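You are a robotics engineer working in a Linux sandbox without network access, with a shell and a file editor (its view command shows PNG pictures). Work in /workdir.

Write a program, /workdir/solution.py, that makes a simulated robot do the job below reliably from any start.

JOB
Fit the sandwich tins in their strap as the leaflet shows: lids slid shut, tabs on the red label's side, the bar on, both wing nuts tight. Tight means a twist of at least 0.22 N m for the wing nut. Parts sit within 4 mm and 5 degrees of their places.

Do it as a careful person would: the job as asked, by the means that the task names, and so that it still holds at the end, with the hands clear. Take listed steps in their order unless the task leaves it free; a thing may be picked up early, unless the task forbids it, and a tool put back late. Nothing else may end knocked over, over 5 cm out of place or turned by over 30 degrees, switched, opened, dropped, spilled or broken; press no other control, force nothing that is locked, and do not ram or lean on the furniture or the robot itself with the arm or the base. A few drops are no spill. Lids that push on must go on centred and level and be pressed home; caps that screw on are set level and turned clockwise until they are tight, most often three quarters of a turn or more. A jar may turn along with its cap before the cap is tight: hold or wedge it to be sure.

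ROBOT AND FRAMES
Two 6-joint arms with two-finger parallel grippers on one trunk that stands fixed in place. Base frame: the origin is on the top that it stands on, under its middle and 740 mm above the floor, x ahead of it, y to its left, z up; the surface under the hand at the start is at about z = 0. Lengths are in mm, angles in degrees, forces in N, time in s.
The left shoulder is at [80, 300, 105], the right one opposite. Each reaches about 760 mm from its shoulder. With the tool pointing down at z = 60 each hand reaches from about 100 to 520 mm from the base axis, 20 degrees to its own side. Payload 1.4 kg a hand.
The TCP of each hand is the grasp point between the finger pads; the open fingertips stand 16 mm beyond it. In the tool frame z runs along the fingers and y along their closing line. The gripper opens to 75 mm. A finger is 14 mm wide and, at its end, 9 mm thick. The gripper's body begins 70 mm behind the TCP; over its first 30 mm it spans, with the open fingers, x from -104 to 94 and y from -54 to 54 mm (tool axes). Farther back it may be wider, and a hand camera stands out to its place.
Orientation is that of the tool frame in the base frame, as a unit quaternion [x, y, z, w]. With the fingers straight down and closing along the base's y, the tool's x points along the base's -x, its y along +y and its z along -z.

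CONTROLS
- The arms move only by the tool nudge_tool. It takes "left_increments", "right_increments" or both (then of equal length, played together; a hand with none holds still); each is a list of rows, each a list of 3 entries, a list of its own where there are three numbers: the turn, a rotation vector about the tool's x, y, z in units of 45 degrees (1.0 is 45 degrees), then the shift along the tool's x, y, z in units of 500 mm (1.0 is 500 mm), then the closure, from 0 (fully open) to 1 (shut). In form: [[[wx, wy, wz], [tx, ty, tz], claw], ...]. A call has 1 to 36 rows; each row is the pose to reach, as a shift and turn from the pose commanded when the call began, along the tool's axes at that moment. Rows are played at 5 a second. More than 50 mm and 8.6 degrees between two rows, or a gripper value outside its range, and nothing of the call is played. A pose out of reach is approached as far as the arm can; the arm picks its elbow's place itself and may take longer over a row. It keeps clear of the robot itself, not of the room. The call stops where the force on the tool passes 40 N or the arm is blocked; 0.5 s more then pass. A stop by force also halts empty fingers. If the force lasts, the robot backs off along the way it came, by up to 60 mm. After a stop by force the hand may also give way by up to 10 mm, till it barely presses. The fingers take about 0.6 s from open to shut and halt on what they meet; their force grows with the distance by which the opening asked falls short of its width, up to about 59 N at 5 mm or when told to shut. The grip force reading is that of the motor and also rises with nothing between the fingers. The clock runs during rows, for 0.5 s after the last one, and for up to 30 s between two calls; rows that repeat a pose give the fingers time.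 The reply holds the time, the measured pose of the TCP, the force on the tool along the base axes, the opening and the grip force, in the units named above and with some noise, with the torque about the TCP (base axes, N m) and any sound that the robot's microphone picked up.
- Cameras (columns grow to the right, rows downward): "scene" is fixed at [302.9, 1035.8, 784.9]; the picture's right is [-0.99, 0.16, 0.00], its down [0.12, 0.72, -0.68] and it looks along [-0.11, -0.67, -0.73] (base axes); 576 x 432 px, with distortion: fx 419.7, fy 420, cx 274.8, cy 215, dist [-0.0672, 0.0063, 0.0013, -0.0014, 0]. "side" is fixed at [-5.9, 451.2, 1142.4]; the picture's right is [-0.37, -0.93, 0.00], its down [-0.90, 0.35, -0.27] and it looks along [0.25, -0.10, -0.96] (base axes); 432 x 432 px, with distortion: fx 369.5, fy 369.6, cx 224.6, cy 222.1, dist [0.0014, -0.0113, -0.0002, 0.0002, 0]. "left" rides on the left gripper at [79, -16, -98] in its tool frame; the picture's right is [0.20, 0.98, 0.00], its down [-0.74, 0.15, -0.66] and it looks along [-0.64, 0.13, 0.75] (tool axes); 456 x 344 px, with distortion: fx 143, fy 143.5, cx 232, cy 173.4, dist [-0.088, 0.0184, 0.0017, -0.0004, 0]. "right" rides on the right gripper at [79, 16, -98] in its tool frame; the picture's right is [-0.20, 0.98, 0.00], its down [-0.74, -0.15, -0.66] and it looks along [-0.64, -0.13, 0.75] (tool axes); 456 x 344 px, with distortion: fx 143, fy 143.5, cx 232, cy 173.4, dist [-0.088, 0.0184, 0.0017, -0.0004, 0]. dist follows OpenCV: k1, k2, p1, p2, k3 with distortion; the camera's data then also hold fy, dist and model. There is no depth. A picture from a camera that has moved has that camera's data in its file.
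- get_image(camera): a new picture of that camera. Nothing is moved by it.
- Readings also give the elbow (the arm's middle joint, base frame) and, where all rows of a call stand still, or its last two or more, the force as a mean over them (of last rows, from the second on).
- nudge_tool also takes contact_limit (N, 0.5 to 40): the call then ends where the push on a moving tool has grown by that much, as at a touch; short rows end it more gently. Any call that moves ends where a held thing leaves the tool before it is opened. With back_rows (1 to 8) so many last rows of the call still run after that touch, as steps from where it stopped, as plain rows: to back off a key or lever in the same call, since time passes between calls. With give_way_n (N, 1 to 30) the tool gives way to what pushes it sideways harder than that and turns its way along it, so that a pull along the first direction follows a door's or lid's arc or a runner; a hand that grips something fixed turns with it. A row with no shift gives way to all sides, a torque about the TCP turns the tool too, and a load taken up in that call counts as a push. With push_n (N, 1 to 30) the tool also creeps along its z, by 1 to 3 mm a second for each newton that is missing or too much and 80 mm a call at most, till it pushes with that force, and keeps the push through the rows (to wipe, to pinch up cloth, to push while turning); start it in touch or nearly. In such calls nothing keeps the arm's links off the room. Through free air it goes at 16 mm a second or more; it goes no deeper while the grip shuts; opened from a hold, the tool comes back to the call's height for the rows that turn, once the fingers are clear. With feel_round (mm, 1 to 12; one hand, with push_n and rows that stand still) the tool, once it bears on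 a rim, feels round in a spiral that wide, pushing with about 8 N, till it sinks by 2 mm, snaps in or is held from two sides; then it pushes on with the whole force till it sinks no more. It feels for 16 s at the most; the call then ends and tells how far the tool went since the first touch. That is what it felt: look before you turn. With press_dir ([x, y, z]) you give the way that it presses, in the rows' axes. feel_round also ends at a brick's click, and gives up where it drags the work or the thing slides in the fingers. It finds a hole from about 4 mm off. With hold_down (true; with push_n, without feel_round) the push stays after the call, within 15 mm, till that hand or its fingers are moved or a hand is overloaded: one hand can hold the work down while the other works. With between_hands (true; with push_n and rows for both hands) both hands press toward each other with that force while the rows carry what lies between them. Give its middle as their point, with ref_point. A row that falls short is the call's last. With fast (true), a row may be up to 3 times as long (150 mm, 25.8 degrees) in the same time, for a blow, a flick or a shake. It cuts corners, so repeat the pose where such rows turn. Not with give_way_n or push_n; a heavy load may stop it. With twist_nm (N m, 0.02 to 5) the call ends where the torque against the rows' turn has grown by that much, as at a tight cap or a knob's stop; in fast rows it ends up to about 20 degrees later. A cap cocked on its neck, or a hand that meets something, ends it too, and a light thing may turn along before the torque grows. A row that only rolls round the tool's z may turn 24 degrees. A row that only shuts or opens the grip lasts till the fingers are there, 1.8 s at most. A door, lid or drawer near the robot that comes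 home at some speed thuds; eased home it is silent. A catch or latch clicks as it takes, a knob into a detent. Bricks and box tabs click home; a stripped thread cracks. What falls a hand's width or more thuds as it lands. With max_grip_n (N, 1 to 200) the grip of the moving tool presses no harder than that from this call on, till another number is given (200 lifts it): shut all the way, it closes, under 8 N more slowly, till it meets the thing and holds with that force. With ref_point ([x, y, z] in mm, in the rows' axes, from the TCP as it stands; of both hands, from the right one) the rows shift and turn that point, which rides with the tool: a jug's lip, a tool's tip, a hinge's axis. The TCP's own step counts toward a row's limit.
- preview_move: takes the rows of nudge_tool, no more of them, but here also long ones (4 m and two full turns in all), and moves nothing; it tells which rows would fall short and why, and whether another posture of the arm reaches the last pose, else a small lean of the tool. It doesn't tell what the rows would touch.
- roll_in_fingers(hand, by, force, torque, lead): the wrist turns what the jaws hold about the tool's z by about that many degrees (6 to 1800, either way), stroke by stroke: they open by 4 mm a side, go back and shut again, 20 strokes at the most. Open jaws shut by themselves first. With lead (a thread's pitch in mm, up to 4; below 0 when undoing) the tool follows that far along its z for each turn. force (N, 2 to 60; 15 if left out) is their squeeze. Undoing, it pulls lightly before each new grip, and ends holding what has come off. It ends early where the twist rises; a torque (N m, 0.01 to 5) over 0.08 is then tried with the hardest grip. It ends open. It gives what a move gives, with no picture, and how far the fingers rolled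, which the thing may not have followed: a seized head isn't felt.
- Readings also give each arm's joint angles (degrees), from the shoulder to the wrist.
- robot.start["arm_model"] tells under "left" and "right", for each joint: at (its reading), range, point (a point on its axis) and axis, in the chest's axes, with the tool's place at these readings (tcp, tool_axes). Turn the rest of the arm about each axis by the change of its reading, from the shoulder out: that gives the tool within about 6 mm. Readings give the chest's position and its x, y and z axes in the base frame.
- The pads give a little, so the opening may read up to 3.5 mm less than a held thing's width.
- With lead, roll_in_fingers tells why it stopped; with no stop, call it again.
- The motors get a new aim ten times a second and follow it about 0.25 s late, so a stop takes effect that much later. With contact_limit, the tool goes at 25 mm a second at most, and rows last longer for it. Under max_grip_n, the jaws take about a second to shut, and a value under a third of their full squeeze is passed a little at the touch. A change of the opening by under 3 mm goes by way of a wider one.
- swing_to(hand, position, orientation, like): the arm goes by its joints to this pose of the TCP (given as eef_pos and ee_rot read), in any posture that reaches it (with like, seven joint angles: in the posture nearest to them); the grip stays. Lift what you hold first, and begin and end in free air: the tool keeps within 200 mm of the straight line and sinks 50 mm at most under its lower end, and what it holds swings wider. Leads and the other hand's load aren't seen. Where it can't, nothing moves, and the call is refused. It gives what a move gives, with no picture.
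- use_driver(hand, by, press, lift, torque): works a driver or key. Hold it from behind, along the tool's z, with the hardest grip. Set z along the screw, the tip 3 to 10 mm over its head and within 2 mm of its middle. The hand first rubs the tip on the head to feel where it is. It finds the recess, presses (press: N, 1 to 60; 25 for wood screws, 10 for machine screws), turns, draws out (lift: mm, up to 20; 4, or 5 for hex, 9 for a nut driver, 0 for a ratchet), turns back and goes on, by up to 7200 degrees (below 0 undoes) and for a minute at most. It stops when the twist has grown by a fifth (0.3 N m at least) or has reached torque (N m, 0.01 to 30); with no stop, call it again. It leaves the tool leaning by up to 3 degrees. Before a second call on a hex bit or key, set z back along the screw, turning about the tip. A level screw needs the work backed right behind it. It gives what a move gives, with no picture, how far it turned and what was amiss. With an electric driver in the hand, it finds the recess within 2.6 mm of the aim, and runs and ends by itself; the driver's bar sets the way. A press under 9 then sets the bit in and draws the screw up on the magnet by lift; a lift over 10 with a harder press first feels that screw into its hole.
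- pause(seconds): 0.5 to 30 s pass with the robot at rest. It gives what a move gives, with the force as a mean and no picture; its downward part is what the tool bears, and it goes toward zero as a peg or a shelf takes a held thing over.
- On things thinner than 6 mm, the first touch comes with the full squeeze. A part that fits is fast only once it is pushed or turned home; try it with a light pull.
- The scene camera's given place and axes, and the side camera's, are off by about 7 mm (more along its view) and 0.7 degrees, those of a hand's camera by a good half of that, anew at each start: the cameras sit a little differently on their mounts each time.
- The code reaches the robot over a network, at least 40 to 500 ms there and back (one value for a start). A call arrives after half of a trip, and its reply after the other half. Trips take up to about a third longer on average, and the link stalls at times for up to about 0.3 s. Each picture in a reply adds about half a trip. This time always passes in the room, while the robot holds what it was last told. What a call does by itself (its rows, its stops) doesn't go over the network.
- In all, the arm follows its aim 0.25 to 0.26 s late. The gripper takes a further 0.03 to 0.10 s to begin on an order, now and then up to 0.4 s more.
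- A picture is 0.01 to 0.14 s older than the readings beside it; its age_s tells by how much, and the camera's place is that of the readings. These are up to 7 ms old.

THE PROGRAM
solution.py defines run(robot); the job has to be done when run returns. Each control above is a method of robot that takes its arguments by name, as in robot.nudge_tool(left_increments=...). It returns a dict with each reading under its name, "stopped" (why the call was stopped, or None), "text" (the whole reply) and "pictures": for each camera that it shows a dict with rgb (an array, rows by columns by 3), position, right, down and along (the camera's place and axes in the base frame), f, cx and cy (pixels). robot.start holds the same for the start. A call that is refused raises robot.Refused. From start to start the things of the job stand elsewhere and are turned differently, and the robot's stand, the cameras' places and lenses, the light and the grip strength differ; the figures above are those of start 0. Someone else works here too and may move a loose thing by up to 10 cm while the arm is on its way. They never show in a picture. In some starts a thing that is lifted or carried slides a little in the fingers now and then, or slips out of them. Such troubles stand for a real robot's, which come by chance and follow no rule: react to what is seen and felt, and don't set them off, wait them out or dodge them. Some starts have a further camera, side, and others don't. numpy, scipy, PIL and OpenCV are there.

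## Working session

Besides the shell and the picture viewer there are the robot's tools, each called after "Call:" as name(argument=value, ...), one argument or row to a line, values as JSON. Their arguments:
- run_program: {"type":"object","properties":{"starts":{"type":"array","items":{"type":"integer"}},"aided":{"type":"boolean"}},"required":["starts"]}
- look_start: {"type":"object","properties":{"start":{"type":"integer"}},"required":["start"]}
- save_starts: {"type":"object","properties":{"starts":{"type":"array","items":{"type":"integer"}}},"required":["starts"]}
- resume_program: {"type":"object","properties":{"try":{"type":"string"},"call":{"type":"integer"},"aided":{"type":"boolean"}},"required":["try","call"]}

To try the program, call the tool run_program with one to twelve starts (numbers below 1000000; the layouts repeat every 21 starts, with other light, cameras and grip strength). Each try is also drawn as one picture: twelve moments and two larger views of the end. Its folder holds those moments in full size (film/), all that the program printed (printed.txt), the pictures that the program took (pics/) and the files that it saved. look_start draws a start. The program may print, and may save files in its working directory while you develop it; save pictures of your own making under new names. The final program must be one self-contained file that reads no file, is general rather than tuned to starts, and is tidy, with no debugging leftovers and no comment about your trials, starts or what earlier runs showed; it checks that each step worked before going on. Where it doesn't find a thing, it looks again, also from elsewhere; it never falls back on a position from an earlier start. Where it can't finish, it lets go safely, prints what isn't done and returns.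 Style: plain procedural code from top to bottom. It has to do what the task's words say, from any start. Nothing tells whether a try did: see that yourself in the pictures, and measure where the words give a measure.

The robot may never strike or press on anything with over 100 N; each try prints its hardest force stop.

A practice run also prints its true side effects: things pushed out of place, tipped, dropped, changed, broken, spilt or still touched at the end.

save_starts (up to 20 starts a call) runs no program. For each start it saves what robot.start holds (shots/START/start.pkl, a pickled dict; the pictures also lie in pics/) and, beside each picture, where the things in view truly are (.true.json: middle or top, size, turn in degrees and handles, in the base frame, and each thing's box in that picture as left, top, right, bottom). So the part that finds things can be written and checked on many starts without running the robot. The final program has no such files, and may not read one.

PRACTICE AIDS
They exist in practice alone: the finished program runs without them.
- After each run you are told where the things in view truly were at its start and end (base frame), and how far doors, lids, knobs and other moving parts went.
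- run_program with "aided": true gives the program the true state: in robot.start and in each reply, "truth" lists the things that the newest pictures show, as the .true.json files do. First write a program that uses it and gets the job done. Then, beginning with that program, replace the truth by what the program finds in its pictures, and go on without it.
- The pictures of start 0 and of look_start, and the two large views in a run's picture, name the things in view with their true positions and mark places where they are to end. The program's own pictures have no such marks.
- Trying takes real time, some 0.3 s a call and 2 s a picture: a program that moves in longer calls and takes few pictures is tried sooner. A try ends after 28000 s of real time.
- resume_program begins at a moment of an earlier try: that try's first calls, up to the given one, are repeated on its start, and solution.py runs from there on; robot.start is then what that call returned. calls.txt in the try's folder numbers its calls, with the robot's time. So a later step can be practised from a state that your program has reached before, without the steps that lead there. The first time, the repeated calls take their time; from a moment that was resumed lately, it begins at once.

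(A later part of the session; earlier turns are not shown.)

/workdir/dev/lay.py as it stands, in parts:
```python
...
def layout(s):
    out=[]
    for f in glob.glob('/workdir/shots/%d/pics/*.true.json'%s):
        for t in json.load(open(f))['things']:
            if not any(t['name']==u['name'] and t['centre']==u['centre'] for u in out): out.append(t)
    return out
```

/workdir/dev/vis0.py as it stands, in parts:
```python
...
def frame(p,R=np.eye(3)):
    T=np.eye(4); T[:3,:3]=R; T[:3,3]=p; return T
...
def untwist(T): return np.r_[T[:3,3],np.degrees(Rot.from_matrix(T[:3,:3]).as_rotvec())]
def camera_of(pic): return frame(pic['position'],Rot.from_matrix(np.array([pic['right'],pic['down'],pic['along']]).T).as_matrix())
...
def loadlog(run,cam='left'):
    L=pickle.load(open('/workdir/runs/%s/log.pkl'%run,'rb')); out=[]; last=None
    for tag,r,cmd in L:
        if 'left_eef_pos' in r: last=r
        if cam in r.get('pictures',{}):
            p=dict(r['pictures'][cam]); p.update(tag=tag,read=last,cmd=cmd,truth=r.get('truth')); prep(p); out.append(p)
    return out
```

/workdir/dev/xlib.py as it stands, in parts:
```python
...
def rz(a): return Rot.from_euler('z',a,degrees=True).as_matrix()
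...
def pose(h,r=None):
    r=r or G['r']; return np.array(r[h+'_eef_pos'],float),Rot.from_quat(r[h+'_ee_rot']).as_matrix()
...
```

```bash
cd /workdir; cat dev/cal.py dev/m9.py dev/m10.py dev/m11.py dev/x5.py dev/lay.py dev/mont.py dev/crop.py; ls runs; cat shots/0/pics/000_scene.true.json | head -c 5000
```

```text
from meas import *
from xlib import ik,fk,pose
from scipy.optimize import least_squares
np.set_printoptions(precision=2,suppress=True,linewidth=170)
def armcam(x,v): return frame([60,300,0])@twist(x[12:18])@frame([-60,-300,0])@frame(*fk('left',v['q']+x[:6]))@twist(x[6:12])@v['m']
def prepv(V):
    for v in V:
        p,R=pose('left',v['read']); v['q']=ik('left',p,R); v['m']=twist(np.array([78.55,-16.15,-97.4,-34.36,-27.87,74.7]))
def solve(G,x0):
    def res(x):
        r=[]
        for v in G:
            A=v['Ct']; B=armcam(x,v); r.append(np.r_[A[:3,3]-B[:3,3],np.degrees(Rot.from_matrix(A[:3,:3]@B[:3,:3].T).as_rotvec())*2])
        return np.array(r)
    pr=np.r_[[3]*6,[4]*3,[.5]*3,12,12,8,.3,.7,.01]
    s=least_squares(lambda x:np.r_[res(x).ravel(),x/pr],x0,loss='soft_l1'); print(len(G),s.x,np.median(abs(res(s.x)),0)); return s.x
if __name__=='__main__':
    M=build(strap_pts(SD)); out={}
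    for key,runs in((0,['009_start0','004_start0']),(4,['009_start4']),(15,['008_start15'])):
        V=[]
        for run in runs:
            try: W=loadlog(run)
            except Exception as e: print(e); continue
            for v in W: v['run']=run
            V+=[v for v in W if not v['tag'].startswith('back')]
        prepv(V); m=handmask([v for v in V if v['tag']!='finger'],2)
        st=[t for t in pickle.load(open('/workdir/shots/%d/start.pkl'%key,'rb')).get('truth',V[0]['truth']) if t['name']=='tin strap'][0]
        Tw=frame(st['centre'][:2]+[0],rz(st['yaw']+90)); x=np.zeros(18)
        for rnd in range(3):
            G=[]
            for v in V:
                v['mask']=m; T,S=fitpose(v,M,inv(armcam(x,v))@Tw)
                v.pop('Ct',None)
                if S is not None and len(S['e'])>500 and S['fit']>.7: v['Ct']=Tw@inv(T); G.append(v)
            x=solve(G,x)
        for v in V: v['C']=v.get('Ct',armcam(x,v)); v['read']={k:a for k,a in v['read'].items() if k!='pictures'}
        out[key]=(x,V)
    pickle.dump(out,open('views.pkl','wb'))
from cal import *
m0=twist(np.array([78.55,-16.15,-97.4,-34.36,-27.87,74.7]))
groups=[]
for run in('009_start0','009_start4'): groups.append([v for v in loadlog(run) if v['tag']=='finger'][:5])
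groups.append([loadlog('008_start15')[i] for i in(3,4,6,7)])
for s in range(21):
    r=pickle.load(open('/workdir/shots/%d/start.pkl'%s,'rb')); v=dict(r['pictures']['left'],read=r); prep(v); groups.append([v])
d=dict(GD); free=[k for k in d if k not in('xa',)]; X=[np.zeros(6) for g in groups]; pr=np.array([2.5,2.5,2.5,.3,.3,.3])
for rnd,(reach,sig) in enumerate([(12,6),(12,4),(8,2.5),(5,1.5),(4,1),(4,1),(3,.7),(3,.7),(3,.5)]):
    SS=[]
    for g,x in zip(groups,X):
        L=[]
        for v in g:
            w=v['read']['left_grip_width']; v['mask']=np.zeros((344,456),bool); P0=hand_pts(d,w); S=measure(v,build(P0),inv(m0)@twist(x),reach)
            dP=[[(np.array(b[0],float)-np.array(a[0],float))/.01 for a,b in zip(P0,hand_pts({**d,k:d[k]+.01},w))] for k in free]
            Jd=np.zeros((len(S['t']),len(free)))
            for si in np.unique(S['sid']):
                i=S['sid']==si; t=S['t'][i,None]
                for k in range(len(free)): Jd[i,k]=((dP[k][si][S['ends'][i,0]]*(1-t)+dP[k][si][S['ends'][i,1]]*t)*S['J'][i,:3]).sum(1)
            S['Jd']=Jd*(rnd>2); L.append(S); v['S']=S
        S={k:np.concatenate([s[k] for s in L]) for k in L[0]}; S['x']=np.zeros(6); SS.append(S)
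    y=np.zeros(len(free))
    for it in range(6):
        H=np.eye(len(free))/9; b=-(y+[d[k]-GD[k] for k in free])/9; keep=[]
        for x,S in zip(X,SS):
            e,w=soft(S,S['J']@S['x']+S['Jd']@y,sig); S['fit']=w.sum()/S['w'].sum(); w=w/sig**2/4
            A=np.linalg.inv((S['J'].T*w)@S['J']+np.diag(1/pr**2)); B=(S['J'].T*w)@S['Jd']; a=S['J'].T@(w*e)-(x+S['x'])/pr**2
            H=H+(S['Jd'].T*w)@S['Jd']-B.T@A@B; b=b+S['Jd'].T@(w*e)-B.T@A@a; keep.append((A,B,a))
        dy=np.linalg.solve(H,b); y+=dy
        for S,(A,B,a) in zip(SS,keep): S['x']+=A@(a-B@dy)
    for x,S in zip(X,SS): x+=S['x']
    for k,x in zip(free,y): d[k]+=x
print({k:round(float(v),1) for k,v in d.items()})
for x,S in zip(X,SS): print(x,round(S['fit'],2))
print(np.mean(X[3:],0),np.std(X[3:],0))
ims=[]
for g,x in list(zip(groups,X))[:6]:
    v=g[len(g)//2]; S=measure(v,build(hand_pts(d,v['read']['left_grip_width'])),inv(m0)@twist(x),3); e,w=soft(S,np.zeros(len(S['w'])),.7); e[w<.3*S['w']]=9
    ims.append(draw(v,S,e,sc=3,box=[105,135,345,300]))
mont(ims,2,'a')
from xlib import *
from lay import layout
def mg(p,R):
    q=ik('left',p,R)
    if q is None: return -99
    return min(np.min(np.minimum(q-LIM[:,0],LIM[:,1]-q)),q[2]-25)
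for s in range(21):
    L=layout(s); line='%2d'%s
    for name in('sandwich tin','sliding lid','wing nut','locking bar','tin strap'):
        line+=' |'+name.split()[-1]
        for t in sorted([t for t in L if t['name']==name],key=lambda t:np.hypot(t['centre'][0]-60,t['centre'][1]-300)):
            c=np.array(t['centre'][:2]+[0.]); yaw=t['yaw']+90; r=np.hypot(c[0]-60,c[1]-300); az=np.degrees(np.arctan2(c[1]-300,c[0]-60)); best=None
            if name=='sandwich tin': opts=[(tl,c+rz(yaw+f)@[x,0,44],ori(yaw+f,tl),x) for tl in range(0,80,5) for x in(0,-20,-35) for f in(0,180)]
            elif name=='sliding lid': opts=[(tl,c+rz(yaw)@[-33,0,23],ori(yaw+f,tl),0) for tl in range(0,80,5) for f in(0,180)]
            elif name=='locking bar': opts=[(tl,c+[0,0,24],ori(yaw+f,tl),f) for tl in (0,5,-5,10,-10,20,-20) for f in(90,-90)]
            else: opts=[]
            for tl,p,R,x in opts:
                if mg(p,R)>3: best=(tl,x); break
            line+=' %d/%d'%(r,(yaw-az+90)%180-90)+('' if not opts else ':X' if best is None else ':%d'%best[0]+('' if not best[1] else '(%d)'%best[1]))
    print(line)
from vis0 import *
from lay import layout
ims=[]
for s in range(21):
    r=pickle.load(open('/workdir/shots/%d/start.pkl'%s,'rb'))
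    if s in(0,11,13,15) or abs(r['left_eef_pos'][0]-397)>4 or abs(r['right_eef_pos'][0]-397)>4: print(s,r['left_eef_pos'],r['left_ee_rot'],r['right_eef_pos'],r['right_ee_rot'])
    if s not in(1,11,13,15,14,19): continue
    im=np.full((520,620,3),255,np.uint8); f=lambda P:np.c_[(800-P[:,1])/2,(900-P[:,0])/2].astype(np.int32)
    for t in layout(s):
        a,b=t['size'][:2]; P=np.array([[a,b,0],[a,-b,0],[-a,-b,0],[-a,b,0]])/2@rz(t['yaw']).T+t['centre']
        cv2.polylines(im,[f(P)],True,{'sandwich tin':(0,150,200),'sliding lid':(0,0,255),'locking bar':(255,0,0),'wing nut':(0,160,0)}.get(t['name'],(0,0,0)),1)
    for p,rad in(([60,300],22),([60,-300],22),([0,0],15),(r['left_eef_pos'],5),(r['right_eef_pos'],5),([60,300],230)): cv2.circle(im,tuple(map(int,f(np.array([p]))[0])),rad,(150,150,150),1)
    cv2.putText(im,str(s),(5,20),0,.7,(0,0,0)); ims.append(im)
mont(ims,3,'a')
def run(robot):
    init(robot)
    st=[t for t in robot.start['truth'] if t['name']=='tin strap'][0]
    c=np.array(st['centre'][:2]+[0.]); A=rz(st['yaw']+90); y0=st['yaw']+90
    rng=np.random.default_rng(1)
    go('left',[330,330,190],ori(5,25))
    go('left',[350,420,250],ori(30,65))
    for g in (0,.25,.6,.9,1,0):
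        move('left',grip=g,hold=3); snap('left','finger')
    go('left',[330,330,170],ori(5,20))
    n=0
    while n<26:
        p=c+A@[rng.uniform(-90,70),rng.uniform(-190,190),rng.uniform(105,160)]
        roll=rng.uniform(-100,100) if n%2 else rng.uniform(-20,20)
        R=rz(y0)@rx(rng.uniform(-12,12))@ori(0,rng.uniform(-15,20),roll)
        C=p+R@[79,-16,-98]
        if margin('left',p,R)<3 or np.hypot(C[0]-60,C[1]-300)<120: continue
        qa,qb=ik('left',*G['left'][:2]),ik('left',p,R)
        mid=[fk('left',qa+(qb-qa)*t) for t in np.linspace(0,1,10)]
        if min(m[0][2] for m in mid)<104 or min(np.hypot(*(m[0]+m[1]@[79,-16,-98]-[60,300,0])[:2]) for m in mid)<110: continue
        go('left',p,R); snap('left'); n+=1
        if n in (6,13):
            for j in range(6):
                for sgn in (1,-1):
                    q=ik('left',p,R); q[j]+=3*sgn
                    if margin('left',*fk('left',q))<0 or fk('left',q)[0][2]<98: q=ik('left',p,R)
                    go('left',*fk('left',q),tag='off'); go('left',p,R,tag='back'); snap('left','back%d%+d'%(j,sgn))
            r=robot.swing_to(hand='left',position=list(p+[0,0,3]),orientation=list(Rot.from_matrix(R).as_quat())); print(r['text'][:300]); G['r']=r; G['left'][0]=p+[0,0,3]
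        if n==13 and 0: break
    dump()
import json,glob,numpy as np
def layout(s):
    out=[]
    for f in glob.glob('/workdir/shots/%d/pics/*.true.json'%s):
        for t in json.load(open(f))['things']:
            if not any(t['name']==u['name'] and t['centre']==u['centre'] for u in out): out.append(t)
    return out
import sys,cv2,numpy as np
# usage: mont.py out scale cols rot files...
out,sc,cols,rot=sys.argv[1],float(sys.argv[2]),int(sys.argv[3]),int(sys.argv[4])
ims=[]
for f in sys.argv[5:]:
    im=cv2.imread(f)
    if rot: im=im[::-1,::-1]
    im=cv2.resize(im,None,fx=sc,fy=sc,interpolation=cv2.INTER_CUBIC)
    cv2.putText(im,f.split('/')[-1][:-4],(4,16),0,.5,(255,0,255),1)
    ims.append(im)
h=max(i.shape[0] for i in ims); w=max(i.shape[1] for i in ims)
ims=[cv2.copyMakeBorder(i,0,h-i.shape[0],0,w-i.shape[1],0) for i in ims]
while len(ims)%cols: ims.append(np.zeros_like(ims[0]))
cv2.imwrite('/workdir/view/'+out+'.png',np.vstack([np.hstack(ims[r:r+cols]) for r in range(0,len(ims),cols)]))
import sys,cv2,numpy as np
# crop.py out scale cols  file:x0,y0,x1,y1 ...   (original pixel coords; grid ticks drawn)
out,sc,cols=sys.argv[1],int(sys.argv[2]),int(sys.argv[3]); ims=[]
for a in sys.argv[4:]:
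    f,b=a.split(':'); x0,y0,x1,y1=map(int,b.split(','))
    im=cv2.resize(cv2.imread(f)[y0:y1,x0:x1],None,fx=sc,fy=sc,interpolation=cv2.INTER_CUBIC)
    for x in range(-(-x0//10)*10,x1,10):
        X=int((x-x0+.5)*sc); cv2.line(im,(X,0),(X,6),(255,0,255),1); cv2.putText(im,str(x),(X-10,16),0,.33,(255,0,255),1)
    for y in range(-(-y0//10)*10,y1,10):
        Y=int((y-y0+.5)*sc); cv2.line(im,(0,Y),(6,Y),(255,0,255),1); cv2.putText(im,str(y),(8,Y+4),0,.33,(255,0,255),1)
    ims.append(im)
h=max(i.shape[0] for i in ims); w=max(i.shape[1] for i in ims)
ims=[cv2.copyMakeBorder(i,0,h-i.shape[0]+2,0,w-i.shape[1]+2,0) for i in ims]
while len(ims)%cols: ims.append(np.zeros_like(ims[0]))
cv2.imwrite('/workdir/view/'+out+'.png',np.vstack([np.hstack(ims[r:r+cols]) for r in range(0,len(ims),cols)]))
003_start3
004_start0
005_start0
006_start0
007_start0
008_start15
009_start0
009_start4
{"time_s": 0.0, "things": [{"name": "tin strap", "centre": [315.0, 256.0, 39.0], "size": [384.0, 106.0, 77.0], "yaw": -84.0, "tilt": 0, "foot_top_z": [0.0, 77.0], "box": [194, 135, 261, 260]}, {"name": "sandwich tin", "centre": [217.0, 550.0, 24.0], "size": [56.0, 100.0, 48.0], "yaw": -91.0, "tilt": 0, "foot_top_z": [0.0, 48.0], "box": [254, 263, 304, 299]}, {"name": "sliding lid", "centre": [263.0, 6.0, 13.0], "size": [61.0, 103.0, 25.0], "yaw": -95.0, "tilt": 0, "foot_top_z": [0.0, 25.0], "box": [219, 130, 252, 145]}, {"name": "sandwich tin", "centre": [259.0, 664.0, 24.0], "size": [56.0, 100.0, 48.0], "yaw": -88.0, "tilt": 0, "foot_top_z": [0.0, 48.0], "box": [240, 311, 295, 352]}, {"name": "sliding lid", "centre": [259.0, -138.0, 13.0], "size": [61.0, 103.0, 25.0], "yaw": -100.0, "tilt": 0, "foot_top_z": [0.0, 25.0], "box": [216, 105, 249, 118]}, {"name": "sandwich tin", "centre": [374.0, 536.0, 24.0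], "size": [56.0, 100.0, 48.0], "yaw": -79.0, "tilt": 0, "foot_top_z": [0.0, 48.0], "box": [179, 264, 231, 306]}, {"name": "sliding lid", "centre": [412.0, 3.0, 13.0], "size": [61.0, 103.0, 25.0], "yaw": -88.0, "tilt": 0, "foot_top_z": [0.0, 25.0], "box": [180, 133, 204, 149]}, {"name": "sandwich tin", "centre": [428.0, 678.0, 24.0], "size": [56.0, 100.0, 48.0], "yaw": -72.0, "tilt": 0, "foot_top_z": [0.0, 48.0], "box": [150, 324, 209, 376]}, {"name": "sliding lid", "centre": [457.0, -115.0, 13.0], "size": [61.0, 103.0, 25.0], "yaw": -83.0, "tilt": 0, "foot_top_z": [0.0, 25.0], "box": [173, 112, 190, 127]}, {"name": "locking bar", "centre": [433.0, 278.0, 18.0], "size": [384.0, 22.0, 8.0], "yaw": -90.0, "tilt": 0, "foot_top_z": [14.0, 22.0], "box": [174, 185, 184, 267]}, {"name": "wing nut", "centre": [171.0, 406.0, 11.0], "size": [35.0, 15.0, 21.0], "yaw": -79.0, "tilt": 0, "foot_top_z": [0.0, 21.0], "box": [285, 226, 292, 239]}, {"name": "wing nut", "centre": [191.0, 194.0, 11.0], "size": [35.0, 15.0, 21.0], "yaw": -88.0, "tilt": 0, "foot_top_z": [0.0, 21.0], "box": [265, 169, 270, 181]}, {"name": "bar rest", "centre": [433.0, 278.0, 7.0], "size": [236.0, 50.0, 14.0], "yaw": -90.0, "tilt": 0, "foot_top_z": [0.0, 14.0], "box": [169, 235, 190, 245]}, {"name": "tin strap leaflet", "centre": [586.0, 267.0, 133.0], "size": [420.0, 193.0, 265.0], "yaw": -87.0, "tilt": 0, "foot_top_z": [0.0, 265.0], "box": [47, 80, 161, 287]}]}
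```

View /workdir/start0/pics/000_scene.png

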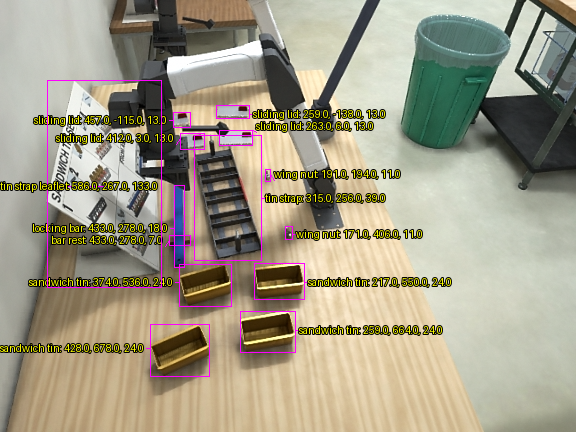

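View /workdir/start0/pics/000_left.png

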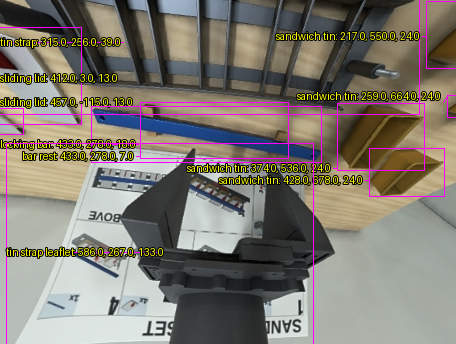

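```bash
cd /workdir; ls view; ls runs/*/; ls runs/009_start0/pics | head -50; cat runs/004_start0/calls.txt | head -40; python3 -c "
import pickle
r=pickle.load(open('shots/0/start.pkl','rb'))
print(r.keys()); print(r['text']); print(r['arm_model']['left'])
"
```

```text
a.png
b.png
bar.png
c.png
f0.png
f1.png
f2.png
f3.png
f4.png
f5.png
lid.png
nut.png
s0_left.png
s0_right.png
s0_scene.png
s0_side.png
scenes0.png
scenes1.png
tin.png
runs/003_start3/:
pics

runs/004_start0/:
calls.txt
film
film.png
log.pkl
pics
printed.txt
solution.py

runs/005_start0/:
calls.txt
film
film.png
log.pkl
pics
printed.txt
solution.py

runs/006_start0/:
calls.txt
film
film.png
log.pkl
pics
printed.txt
solution.py

runs/007_start0/:
calls.txt
film
film.png
log.pkl
pics
printed.txt
solution.py

runs/008_start15/:
calls.txt
film
film.png
log.pkl
pics
printed.txt
solution.py

runs/009_start0/:
calls.txt
film
film.png
log.pkl
pics
printed.txt
solution.py

runs/009_start4/:
calls.txt
film
film.png
log.pkl
pics
printed.txt
solution.py
000_left.json
000_left.png
000_right.json
000_right.png
000_scene.json
000_scene.png
000_side.json
000_side.png
005_left.json
005_left.png
007_left.json
007_left.png
009_left.json
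009_left.png
012_left.json
012_left.png
014_left.json
014_left.png
016_left.json
016_left.png
020_left.json
020_left.png
023_left.json
023_left.png
025_left.json
025_left.png
028_left.json
028_left.png
030_left.json
030_left.png
033_left.json
033_left.png
036_left.json
036_left.png
039_left.json
039_left.png
043_left.json
043_left.png
046_left.json
046_left.png
050_left.json
050_left.png
053_left.json
053_left.png
056_left.json
056_left.png
060_left.json
060_left.png
063_left.json
063_left.png
1 0.9 s nudge_tool
2 1.1 s get_image
3 3.2 s nudge_tool
4 5.0 s nudge_tool
5 5.2 s get_image
6 5.6 s get_image
7 7.9 s nudge_tool
8 8.1 s get_image
9 9.8 s nudge_tool
10 10.1 s get_image
11 11.7 s nudge_tool
12 12.0 s get_image
13 13.7 s nudge_tool
14 13.9 s get_image
15 15.6 s nudge_tool
16 15.8 s get_image
17 17.9 s nudge_tool
18 18.2 s get_image
19 20.2 s nudge_tool
20 20.5 s get_image
21 22.8 s nudge_tool
22 24.5 s nudge_tool
23 24.7 s get_image
24 26.2 s nudge_tool
25 26.4 s get_image
26 29.8 s nudge_tool
27 30.0 s get_image
28 31.3 s nudge_tool
29 31.6 s get_image
30 32.8 s nudge_tool
31 35.0 s nudge_tool
32 36.5 s nudge_tool
33 36.8 s get_image
34 38.5 s nudge_tool
35 42.6 s nudge_tool
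36 44.2 s nudge_tool
37 44.5 s get_image
38 46.1 s nudge_tool
39 46.4 s preview_move
dict_keys(['stopped', 'text', 'clock', 'left_eef_pos', 'left_ee_rot', 'left_wrist_force', 'left_wrist_torque', 'left_grip_width', 'left_grasp_force', 'left_joint angles', 'left_elbow', 'right_eef_pos', 'right_ee_rot', 'right_wrist_force', 'right_wrist_torque', 'right_grip_width', 'right_grasp_force', 'right_joint angles', 'right_elbow', 'chest position', 'chest axes', 'pictures', 'arm_model'])
clock: 0.0
left_eef_pos: [396.9, 297.5, 134.9]
left_ee_rot: [-0.002, 1.0, -0.003, -0.001]
left_wrist_force: [-0.6, -0.3, 0.7]
left_wrist_torque: [-0.02, -0.04, -0.01]
left_grip_width: 74.9
left_grasp_force: 0.1
left_joint angles: [0.2, 24.9, 0.0, 71.8, 83.4, 89.7, 0.5]
left_elbow: [194.2, 298.4, 342.3]
right_eef_pos: [397.1, -297.7, 132.0]
right_ee_rot: [0.003, 1.0, 0.002, -0.001]
right_wrist_force: [-0.2, 0.6, 0.1]
right_wrist_torque: [-0.02, -0.02, 0.01]
right_grip_width: 75.3
right_grasp_force: 0.2
right_joint angles: [0.2, 24.8, 0.0, 72.6, 82.6, 89.8, 0.5]
right_elbow: [192.0, -299.5, 344.8]
chest position: [0.1, -0.1, 104.9]
chest axes: [[1.0, 0.0, 0.0], [0.0, 1.0, 0.0], [0.0, 0.0, 1.0]]
{'at': [0.25, 24.92, 0.0, 71.82, 83.39, 89.73, 0.45], 'range': [[-148.0, 173.0], [-88.0, 118.0], [0.0, 0.0], [2.0, 175.0], [-88.0, 88.0], [2.0, 178.0], [-118.0, 118.0]], 'point': [[60.0, 300.0, -40.9], [80.0, 299.9, 0.0], [80.0, 299.9, 0.0], [191.2, 299.4, 239.5], [441.6, 298.3, 270.3], [480.9, 298.2, 196.2], [441.3, 298.2, 161.0]], 'axis': [[0.0, 0.0, -1.0], [0.0043, 1.0, 0.0], [0.0, 0.0, 0.0], [0.0043, 1.0, 0.0], [0.0043, 1.0, 0.0], [1.0, -0.0043, -0.0023], [0.0023, 0.0048, 1.0]], 'slides': [False, False, False, False, False, False, False], 'tcp': [397.0, 297.4, 30.1], 'tool_axes': [[-1.0, -0.0036, 0.0023],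 [-0.0036, 1.0, -0.0047], [-0.0023, -0.0048, -1.0]]}
```

View /workdir/runs/004_start0/film.png

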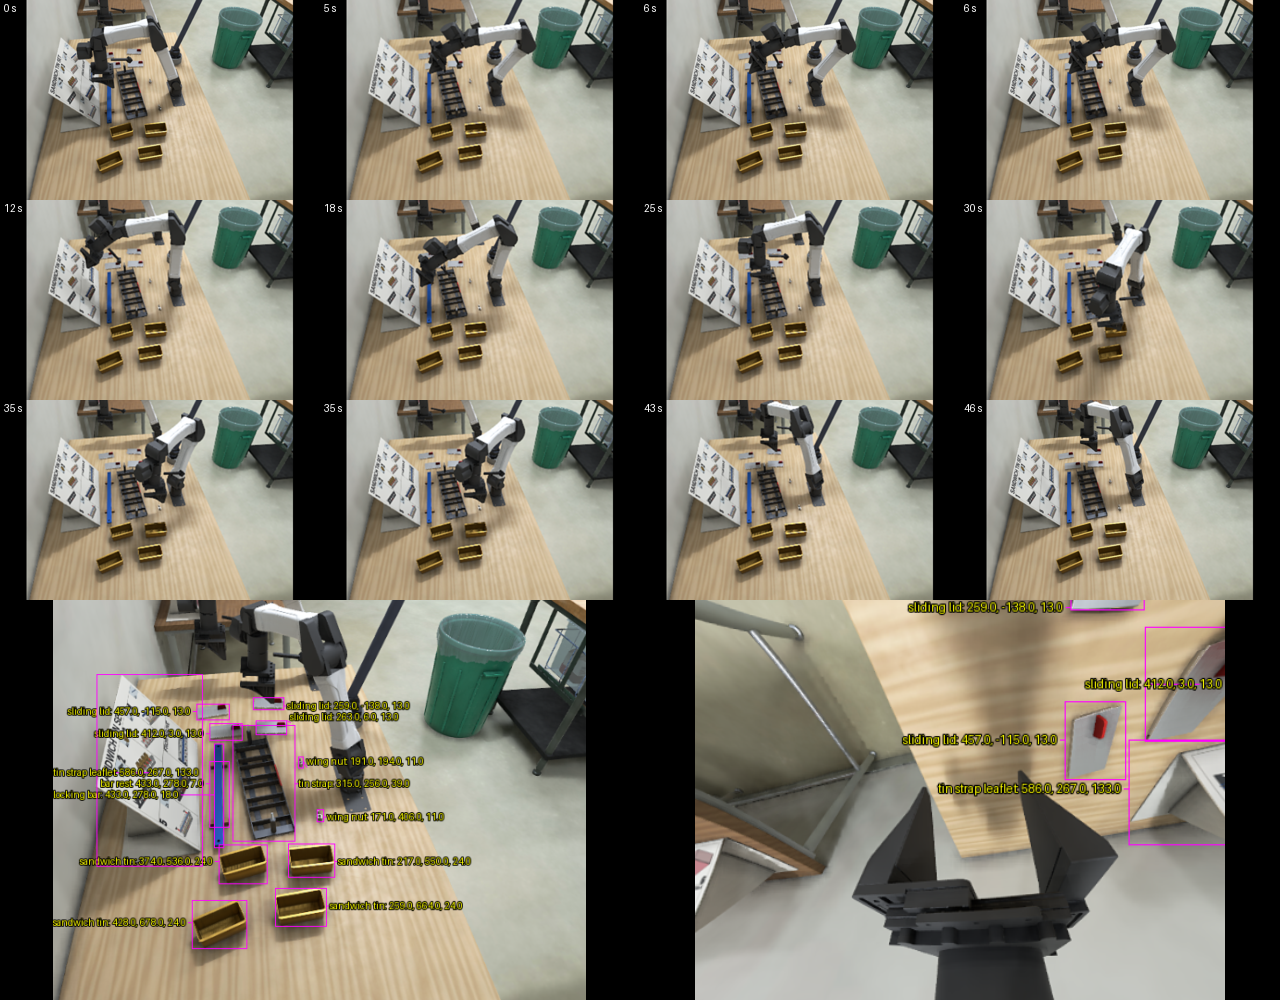

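View /workdir/view/scenes1.png

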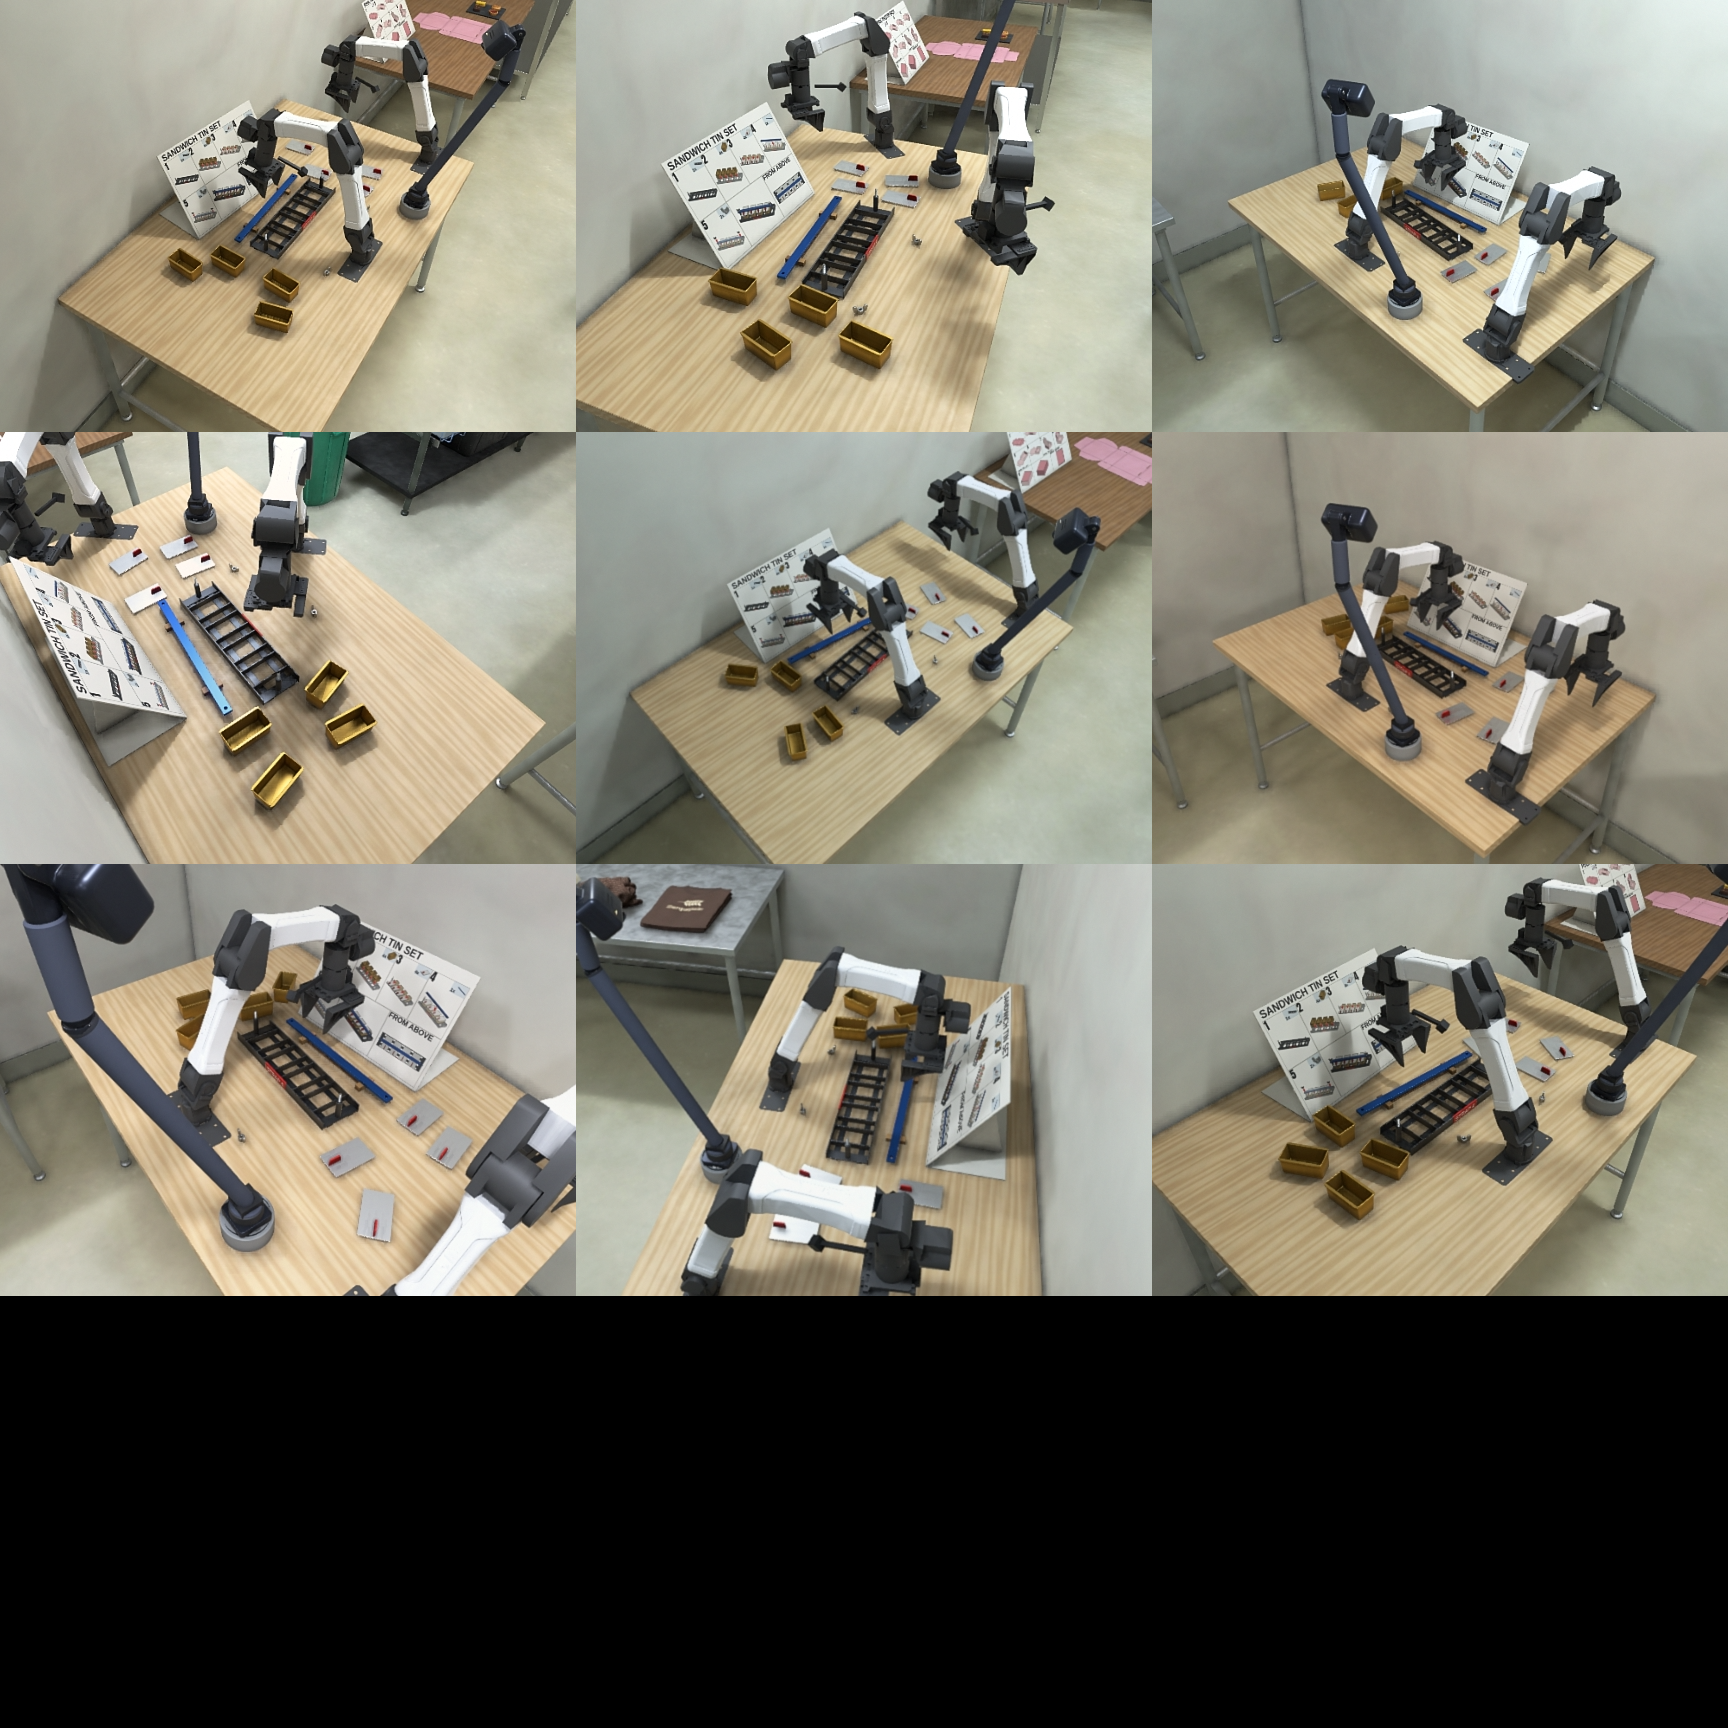

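```bash
cd /workdir/dev; cat ../runs/009_start0/pics/012_left.json; echo; cat > t1.py <<'E'
from cal import *
from lay import layout
for s in range(0,21,4):
    r=pickle.load(open('/workdir/shots/%d/start.pkl'%s,'rb')); p=r['pictures']['left']
    print(untwist(inv(frame(*pose('left',r)))@camera_of(p)), p['rgb'].shape,p['f'],p['dist'])
V=loadlog('009_start0')
A=np.array([untwist(inv(frame(*pose('left',v['read'])))@camera_of(v)) for v in V]); print(A.mean(0),A.std(0))
for s in range(21):
    L=layout(s); g=lambda n:[t for t in L if t['name']==n][0]
    st=g('tin strap'); T=inv(frame(st['centre'][:2]+[0],rz(st['yaw']+90)))
    print(s,st['centre'],st['yaw']+90,*[(app(T,np.array(g(n)['centre']))[:2].round(),g(n)['yaw']-st['yaw']) for n in('locking bar','tin strap leaflet')],g('tin strap leaflet')['size'])
E
OMP_NUM_THREADS=1 python3 t1.py; grep -n "qerr" ../runs/009_start0/printed.txt | head -60
```

```text
{"position": [252.8, 344.8, 220.1], "right": [-0.5609, 0.8083, -0.1791], "down": [-0.3161, -0.0091, 0.9487], "along": [0.7652, 0.5887, 0.2606], "f": 143.0, "cx": 232.0, "cy": 173.4, "fy": 143.5, "dist": [-0.088, 0.0184, 0.0017, -0.0004, 0], "model": "radial", "age_s": 0.045}
[ 78.36 -16.47 -97.85 -34.38 -27.81  74.8 ] (344, 456, 3) 143.0 [-0.09  0.02  0.   -0.    0.  ]
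[ 78.8  -15.82 -97.29 -34.34 -27.86  74.68] (344, 456, 3) 143.0 [-0.09  0.02  0.   -0.    0.  ]
[ 78.68 -16.47 -97.25 -34.32 -27.98  74.75] (344, 456, 3) 143.0 [-0.09  0.02  0.   -0.    0.  ]
[ 78.72 -15.68 -97.65 -34.33 -28.11  74.78] (344, 456, 3) 143.0 [-0.09  0.02  0.   -0.    0.  ]
[ 78.28 -16.57 -97.17 -34.37 -27.87  74.81] (344, 456, 3) 143.0 [-0.09  0.02  0.   -0.    0.  ]
[ 78.68 -16.07 -97.64 -34.24 -27.91  74.86] (344, 456, 3) 143.0 [-0.09  0.02  0.   -0.    0.  ]
[ 78.48 -16.21 -97.43 -34.35 -27.89  74.75] [0.29 0.19 0.17 0.07 0.07 0.07]
0 [315.0, 256.0, 39.0] 6.0 (array([120.,  10.]), -6.0) (array([271., -17.]), -3.0) [420.0, 193.0, 265.0]
1 [312.0, 268.0, 39.0] 0.0 (array([128.,   8.]), -5.0) (array([293., -10.]), 5.0) [420.0, 193.0, 265.0]
2 [313.0, 270.0, 39.0] 0.0 (array([128.,   5.]), -5.0) (array([295.,  -6.]), -1.0) [420.0, 193.0, 265.0]
3 [317.0, 259.0, 39.0] -5.0 (array([113.,   4.]), 7.0) (array([266., -66.]), 4.0) [420.0, 193.0, 265.0]
4 [319.0, 258.0, 39.0] -5.0 (array([113.,  22.]), 5.0) (array([277.,  63.]), 11.0) [420.0, 193.0, 265.0]
5 [306.0, 274.0, 39.0] 3.0 (array([127.,  11.]), 0.0) (array([295.,  -1.]), 4.0) [420.0, 193.0, 265.0]
6 [315.0, 288.0, 39.0] 6.0 (array([118., -52.]), -8.0) (array([277.,  22.]), -8.0) [420.0, 193.0, 265.0]
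7 [308.0, 270.0, 39.0] 0.0 (array([119.,   2.]), 0.0) (array([280.,  16.]), 5.0) [420.0, 193.0, 265.0]
8 [335.0, 278.0, 39.0] 0.0 (array([115.,   4.]), -2.0) (array([268.,  17.]), -3.0) [420.0, 193.0, 265.0]
9 [332.0, 288.0, 39.0] -2.0 (array([113., -17.]), 2.0) (array([254., -17.]), 1.0) [420.0, 193.0, 265.0]
10 [299.0, 281.0, 39.0] -1.0 (array([121., -19.]), 4.0) (array([283.,  83.]), 4.0) [420.0, 193.0, 265.0]
11 [416.0, 211.0, 39.0] -44.0 (array([130., -23.]), 7.0) (array([310.,  30.]), -6.0) [420.0, 193.0, 265.0]
12 [326.0, 253.0, 39.0] -1.0 (array([99., 15.]), 3.0) (array([274.,  38.]), -7.0) [420.0, 193.0, 265.0]
13 [401.0, 202.0, 39.0] -45.0 (array([112.,   1.]), 2.0) (array([318.,  -8.]), -6.0) [420.0, 193.0, 265.0]
14 [311.0, 257.0, 39.0] -4.0 (array([115.,  34.]), 7.0) (array([279.,  74.]), 8.0) [420.0, 193.0, 265.0]
15 [435.0, 190.0, 39.0] -46.0 (array([112., -24.]), -5.0) (array([302., -95.]), -1.0) [420.0, 193.0, 265.0]
16 [315.0, 262.0, 39.0] 4.0 (array([126.,   4.]), -13.0) (array([306.,  27.]), -6.0) [420.0, 193.0, 265.0]
17 [307.0, 272.0, 39.0] -4.0 (array([116., -14.]), 5.0) (array([272.,  39.]), 6.0) [420.0, 193.0, 265.0]
18 [328.0, 287.0, 39.0] -3.0 (array([113., -26.]), 3.0) (array([274.,  -2.]), 7.0) [420.0, 193.0, 265.0]
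19 [293.0, 263.0, 39.0] -1.0 (array([111.,   9.]), -2.0) (array([287.,  39.]), -1.0) [420.0, 193.0, 265.0]
20 [291.0, 279.0, 39.0] -1.0 (array([112.,  -2.]), -6.0) (array([319.,  83.]), 6.0) [420.0, 193.0, 265.0]
1:go [330 330 190] dq [ -7. -37.  29. -18.  -0.  -2.] qerr [ 0.2   0.16 -0.01 -0.03  0.35  0.53] []
2:go [350 420 250] dq [-11. -22.  21. -38.  12.   7.] qerr [ 0.2   0.04 -0.    0.25  0.12 -0.22] []
9:go [330 330 170] dq [ 11.  25. -20.  39. -12.  -7.] qerr [ 0.15  0.26 -0.25  0.03  0.39  0.43] []
10:go [289. 425. 113.] dq [-19.  15.  -2.   8.  -4. -36.] qerr [ 0.25  0.28  0.05 -0.31  0.27  0.37] []
11:go [361. 226. 135.] dq [ 35.  -4.  -2.   2.  11. 148.] qerr [ 0.02  0.33 -0.14 -0.02 -0.28 -0.42] []
12:go [267. 361. 122.] dq [ -30.   -3.    8.    1.  -15. -123.] qerr [-0.08  0.38 -0.29 -0.15  0.2   0.18] []
13:go [267. 160. 146.] dq [ 52. -17.   9. -10.  20.  93.] qerr [-0.19  0.47 -0.25  0.03 -0.7  -0.56] []
14:go [370. 348. 135.] dq [-47.  20. -14.  -7. -22. -77.] qerr [-0.02  0.11 -0.05  0.36  0.6   0.38] []
15:go [323. 110. 139.] dq [ 59.  10. -12.  11.  25. -10.] qerr [ 0.04 -0.32  0.31 -0.39 -0.19  0.25] []
16:off [313.  97. 139.] dq [ 3. -0.  0.  0.  0.  0.] qerr [ 0.15  0.    0.04 -0.35 -0.08  0.14] []
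17:back [323. 110. 139.] dq [-3.  0.  0. -0.  0.  0.] qerr [ 0.25  0.22 -0.33 -0.07  0.12  0.15] []
18:off [332. 124. 139.] dq [-3.  0. -0.  0.  0.  0.] qerr [ 0.05  0.29 -0.27  0.13 -0.14  0.12] []
19:back [323. 110. 139.] dq [ 3. -0.  0. -0.  0. -0.] qerr [-0.04 -0.01  0.05 -0.09 -0.1   0.05] []
20:off [324. 109. 124.] dq [ 0.  3.  0. -0.  0.  0.] qerr [ 0.09 -0.21  0.08  0.09 -0.02  0.14] []
21:back [323. 110. 139.] dq [ 0. -3.  0.  0.  0.  0.] qerr [ 0.08  0.45  0.11 -0.08 -0.03  0.03] []
22:off [321. 112. 155.] dq [ 0. -3.  0. -0.  0.  0.] qerr [-0.12  0.51 -0.12 -0.15 -0.14  0.04] []
23:back [323. 110. 139.] dq [0. 3. 0. 0. 0. 0.] qerr [-0.06  0.13 -0.13 -0.    0.01  0.03] []
24:off [314. 118. 127.] dq [ 0. -0.  3. -0.  0. -0.] qerr [-0.15  0.14 -0.28  0.05 -0.05  0.06] []
25:back [323. 110. 139.] dq [ 0. -0. -3. -0.  0.  0.] qerr [ 0.09  0.1  -0.08  0.27  0.05  0.11] []
26:off [331. 102. 152.] dq [ 0.  0. -3. -0.  0. -0.] qerr [ 0.11  0.04  0.2   0.18 -0.03  0.13] []
27:back [323. 110. 139.] dq [ 0. -0.  3. -0.  0.  0.] qerr [ 0.09  0.08 -0.52  0.35  0.05  0.05] []
28:off [314. 119. 140.] dq [0. 0. 0. 3. 0. 0.] qerr [-0.05 -0.16  0.16 -0.16  0.11 -0.02] []
29:back [323. 110. 139.] dq [ 0. -0.  0. -3.  0.  0.] qerr [ 0.03 -0.02 -0.06  0.56 -0.04 -0.02] []
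30:off [332. 101. 139.] dq [ 0.  0.  0. -3.  0.  0.] qerr [ 0.02 -0.   -0.11  0.5  -0.04  0.05] []
31:back [323. 110. 139.] dq [ 0. -0.  0.  3.  0.  0.] qerr [ 0.01 -0.06  0.05 -0.21  0.09  0.07] []
32:off [328. 116. 142.] dq [ 0.  0.  0.  0.  3. -0.] qerr [ 0.02  0.05  0.06 -0.09 -0.32  0.01] []
33:back [323. 110. 139.] dq [ 0. -0.  0. -0. -3.  0.] qerr [ 0.03 -0.02  0.14 -0.    0.33 -0.  ] []
34:off [317. 104. 137.] dq [ 0.  0.  0.  0. -3.  0.] qerr [ 0.1  -0.07  0.14  0.01  0.31  0.05] []
35:back [323. 110. 139.] dq [ 0. -0.  0. -0.  3.  0.] qerr [ 0.07  0.01 -0.02  0.12 -0.39 -0.  ] []
36:off [321. 109. 139.] dq [0. 0. 0. 0. 0. 3.] qerr [ 0.18 -0.1   0.27 -0.1  -0.27 -0.27] []
37:back [323. 110. 139.] dq [ 0. -0.  0. -0.  0. -3.] qerr [ 0.16  0.04  0.07  0.04 -0.08  0.53] []
38:off [325. 111. 140.] dq [ 0.  0.  0.  0.  0. -3.] qerr [ 0.16  0.18 -0.27  0.19  0.03  0.3 ] []
39:back [323. 110. 139.] dq [ 0. -0.  0. -0.  0.  3.] qerr [ 0.22  0.14 -0.21  0.2   0.07 -0.31] []
49:go [231. 258. 130.] dq [-31. -38.  34.  -1.  -7.  42.] qerr [ 0.52  0.17 -0.25 -0.14  0.54  0.09] []
50:go [329. 166. 151.] dq [ 13.  32. -31.   3.  -2.  -6.] qerr [ 0.08 -0.2   0.08  0.12  0.59  0.56] []
51:go [371. 232. 137.] dq [-13.  -2.   6.  -9.   3.   6.] qerr [ 0.31 -0.12 -0.03  0.22  0.07  0.1 ] []
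52:go [394. 166. 119.] dq [  2.   0.   7.  -5. -10.  71.] qerr [-0.18  0.05 -0.17  0.27  0.13 -0.36] []
53:go [351. 118. 126.] dq [ 15.  21. -30.  24.   5. -68.] qerr [ 0.06 -0.14  0.04 -0.14 -0.08  0.45] []
54:go [305. 385. 145.] dq [-51. -16.  18.  -0.  -4. -27.] qerr [-0.17  0.29 -0.18 -0.07  0.49  0.11] []
55:go [255. 136. 121.] dq [ 54. -13.  18. -14.   0.  35.] qerr [-0.1  -0.33  0.22  0.33 -0.25 -0.38] []
56:off [246. 126. 121.] dq [ 3.  0.  0.  0.  0. -0.] qerr [-0.   -0.55  0.4   0.04 -0.24 -0.05] []
57:back [255. 136. 121.] dq [-3. -0.  0. -0.  0.  0.] qerr [ 0.09 -0.01 -0.15  0.28 -0.15  0.04] []
58:off [263. 147. 121.] dq [-3.  0.  0.  0.  0.  0.] qerr [ 0.17  0.16 -0.25  0.28 -0.05  0.24] []
59:back [255. 136. 121.] dq [ 3. -0.  0. -0.  0.  0.] qerr [ 0.12  0.05 -0.15  0.3  -0.05  0.07] []
60:off [255. 136. 108.] dq [ 0.  3.  0. -0.  0.  0.] qerr [ 0.08 -0.38  0.17  0.09 -0.04  0.23] []
61:back [255. 136. 121.] dq [ 0. -3. -0. -0.  0.  0.] qerr [ 0.1   0.26 -0.03 -0.04 -0.05  0.16] []
62:off [254. 137. 133.] dq [ 0. -3.  0. -0.  0.  0.] qerr [ 0.12 -0.04 -0.04 -0.06 -0.12  0.11] []
63:back [255. 136. 121.] dq [ 0.  3. -0.  0.  0.  0.] qerr [-0.07 -0.18 -0.11  0.17 -0.09  0.22] []
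64:off [244. 143. 108.] dq [ 0. -0.  3. -0.  0.  0.] qerr [ 0.02  0.07 -0.1   0.06  0.13  0.16] []
65:back [255. 136. 121.] dq [ 0.  0. -3.  0.  0.  0.] qerr [ 0.06  0.06  0.04  0.09 -0.06  0.01] []
66:off [265. 129. 134.] dq [-0. -0. -3. -0.  0.  0.] qerr [ 0.15  0.02  0.09 -0.08 -0.09  0.25] []
67:back [255. 136. 121.] dq [ 0. -0.  3.  0.  0.  0.] qerr [-0.08 -0.07  0.4  -0.45 -0.09  0.21] []
68:off [244. 143. 121.] dq [ 0. -0.  0.  3.  0.  0.] qerr [-0.13  0.09  0.2  -0.49  0.02  0.02] []
69:back [255. 136. 121.] dq [ 0.  0. -0. -3.  0.  0.] qerr [ 0.24 -0.13  0.4  -0.08 -0.04  0.19] []
70:off [265. 129. 121.] dq [ 0. -0.  0. -3.  0.  0.] qerr [ 0.23 -0.07  0.3   0.1  -0.05  0.33] []
71:back [255. 136. 121.] dq [ 0. -0.  0.  3.  0.  0.] qerr [ 0.17  0.07  0.23 -0.58 -0.09  0.24] []
72:off [260. 144. 119.] dq [ 0. -0.  0. -0.  3.  0.] qerr [ 0.07  0.08 -0.01 -0.29 -0.33 -0.04] []
73:back [255. 136. 121.] dq [ 0.  0. -0.  0. -3.  0.] qerr [-0.07  0.19 -0.01 -0.18  0.23 -0.14] []
74:off [250. 129. 123.] dq [ 0.  0.  0.  0. -3.  0.] qerr [-0.08  0.21  0.05 -0.04  0.23 -0.09] []
75:back [255. 136. 121.] dq [ 0. -0.  0. -0.  3.  0.] qerr [ 0.09  0.33  0.08 -0.29 -0.14  0.15] []
```

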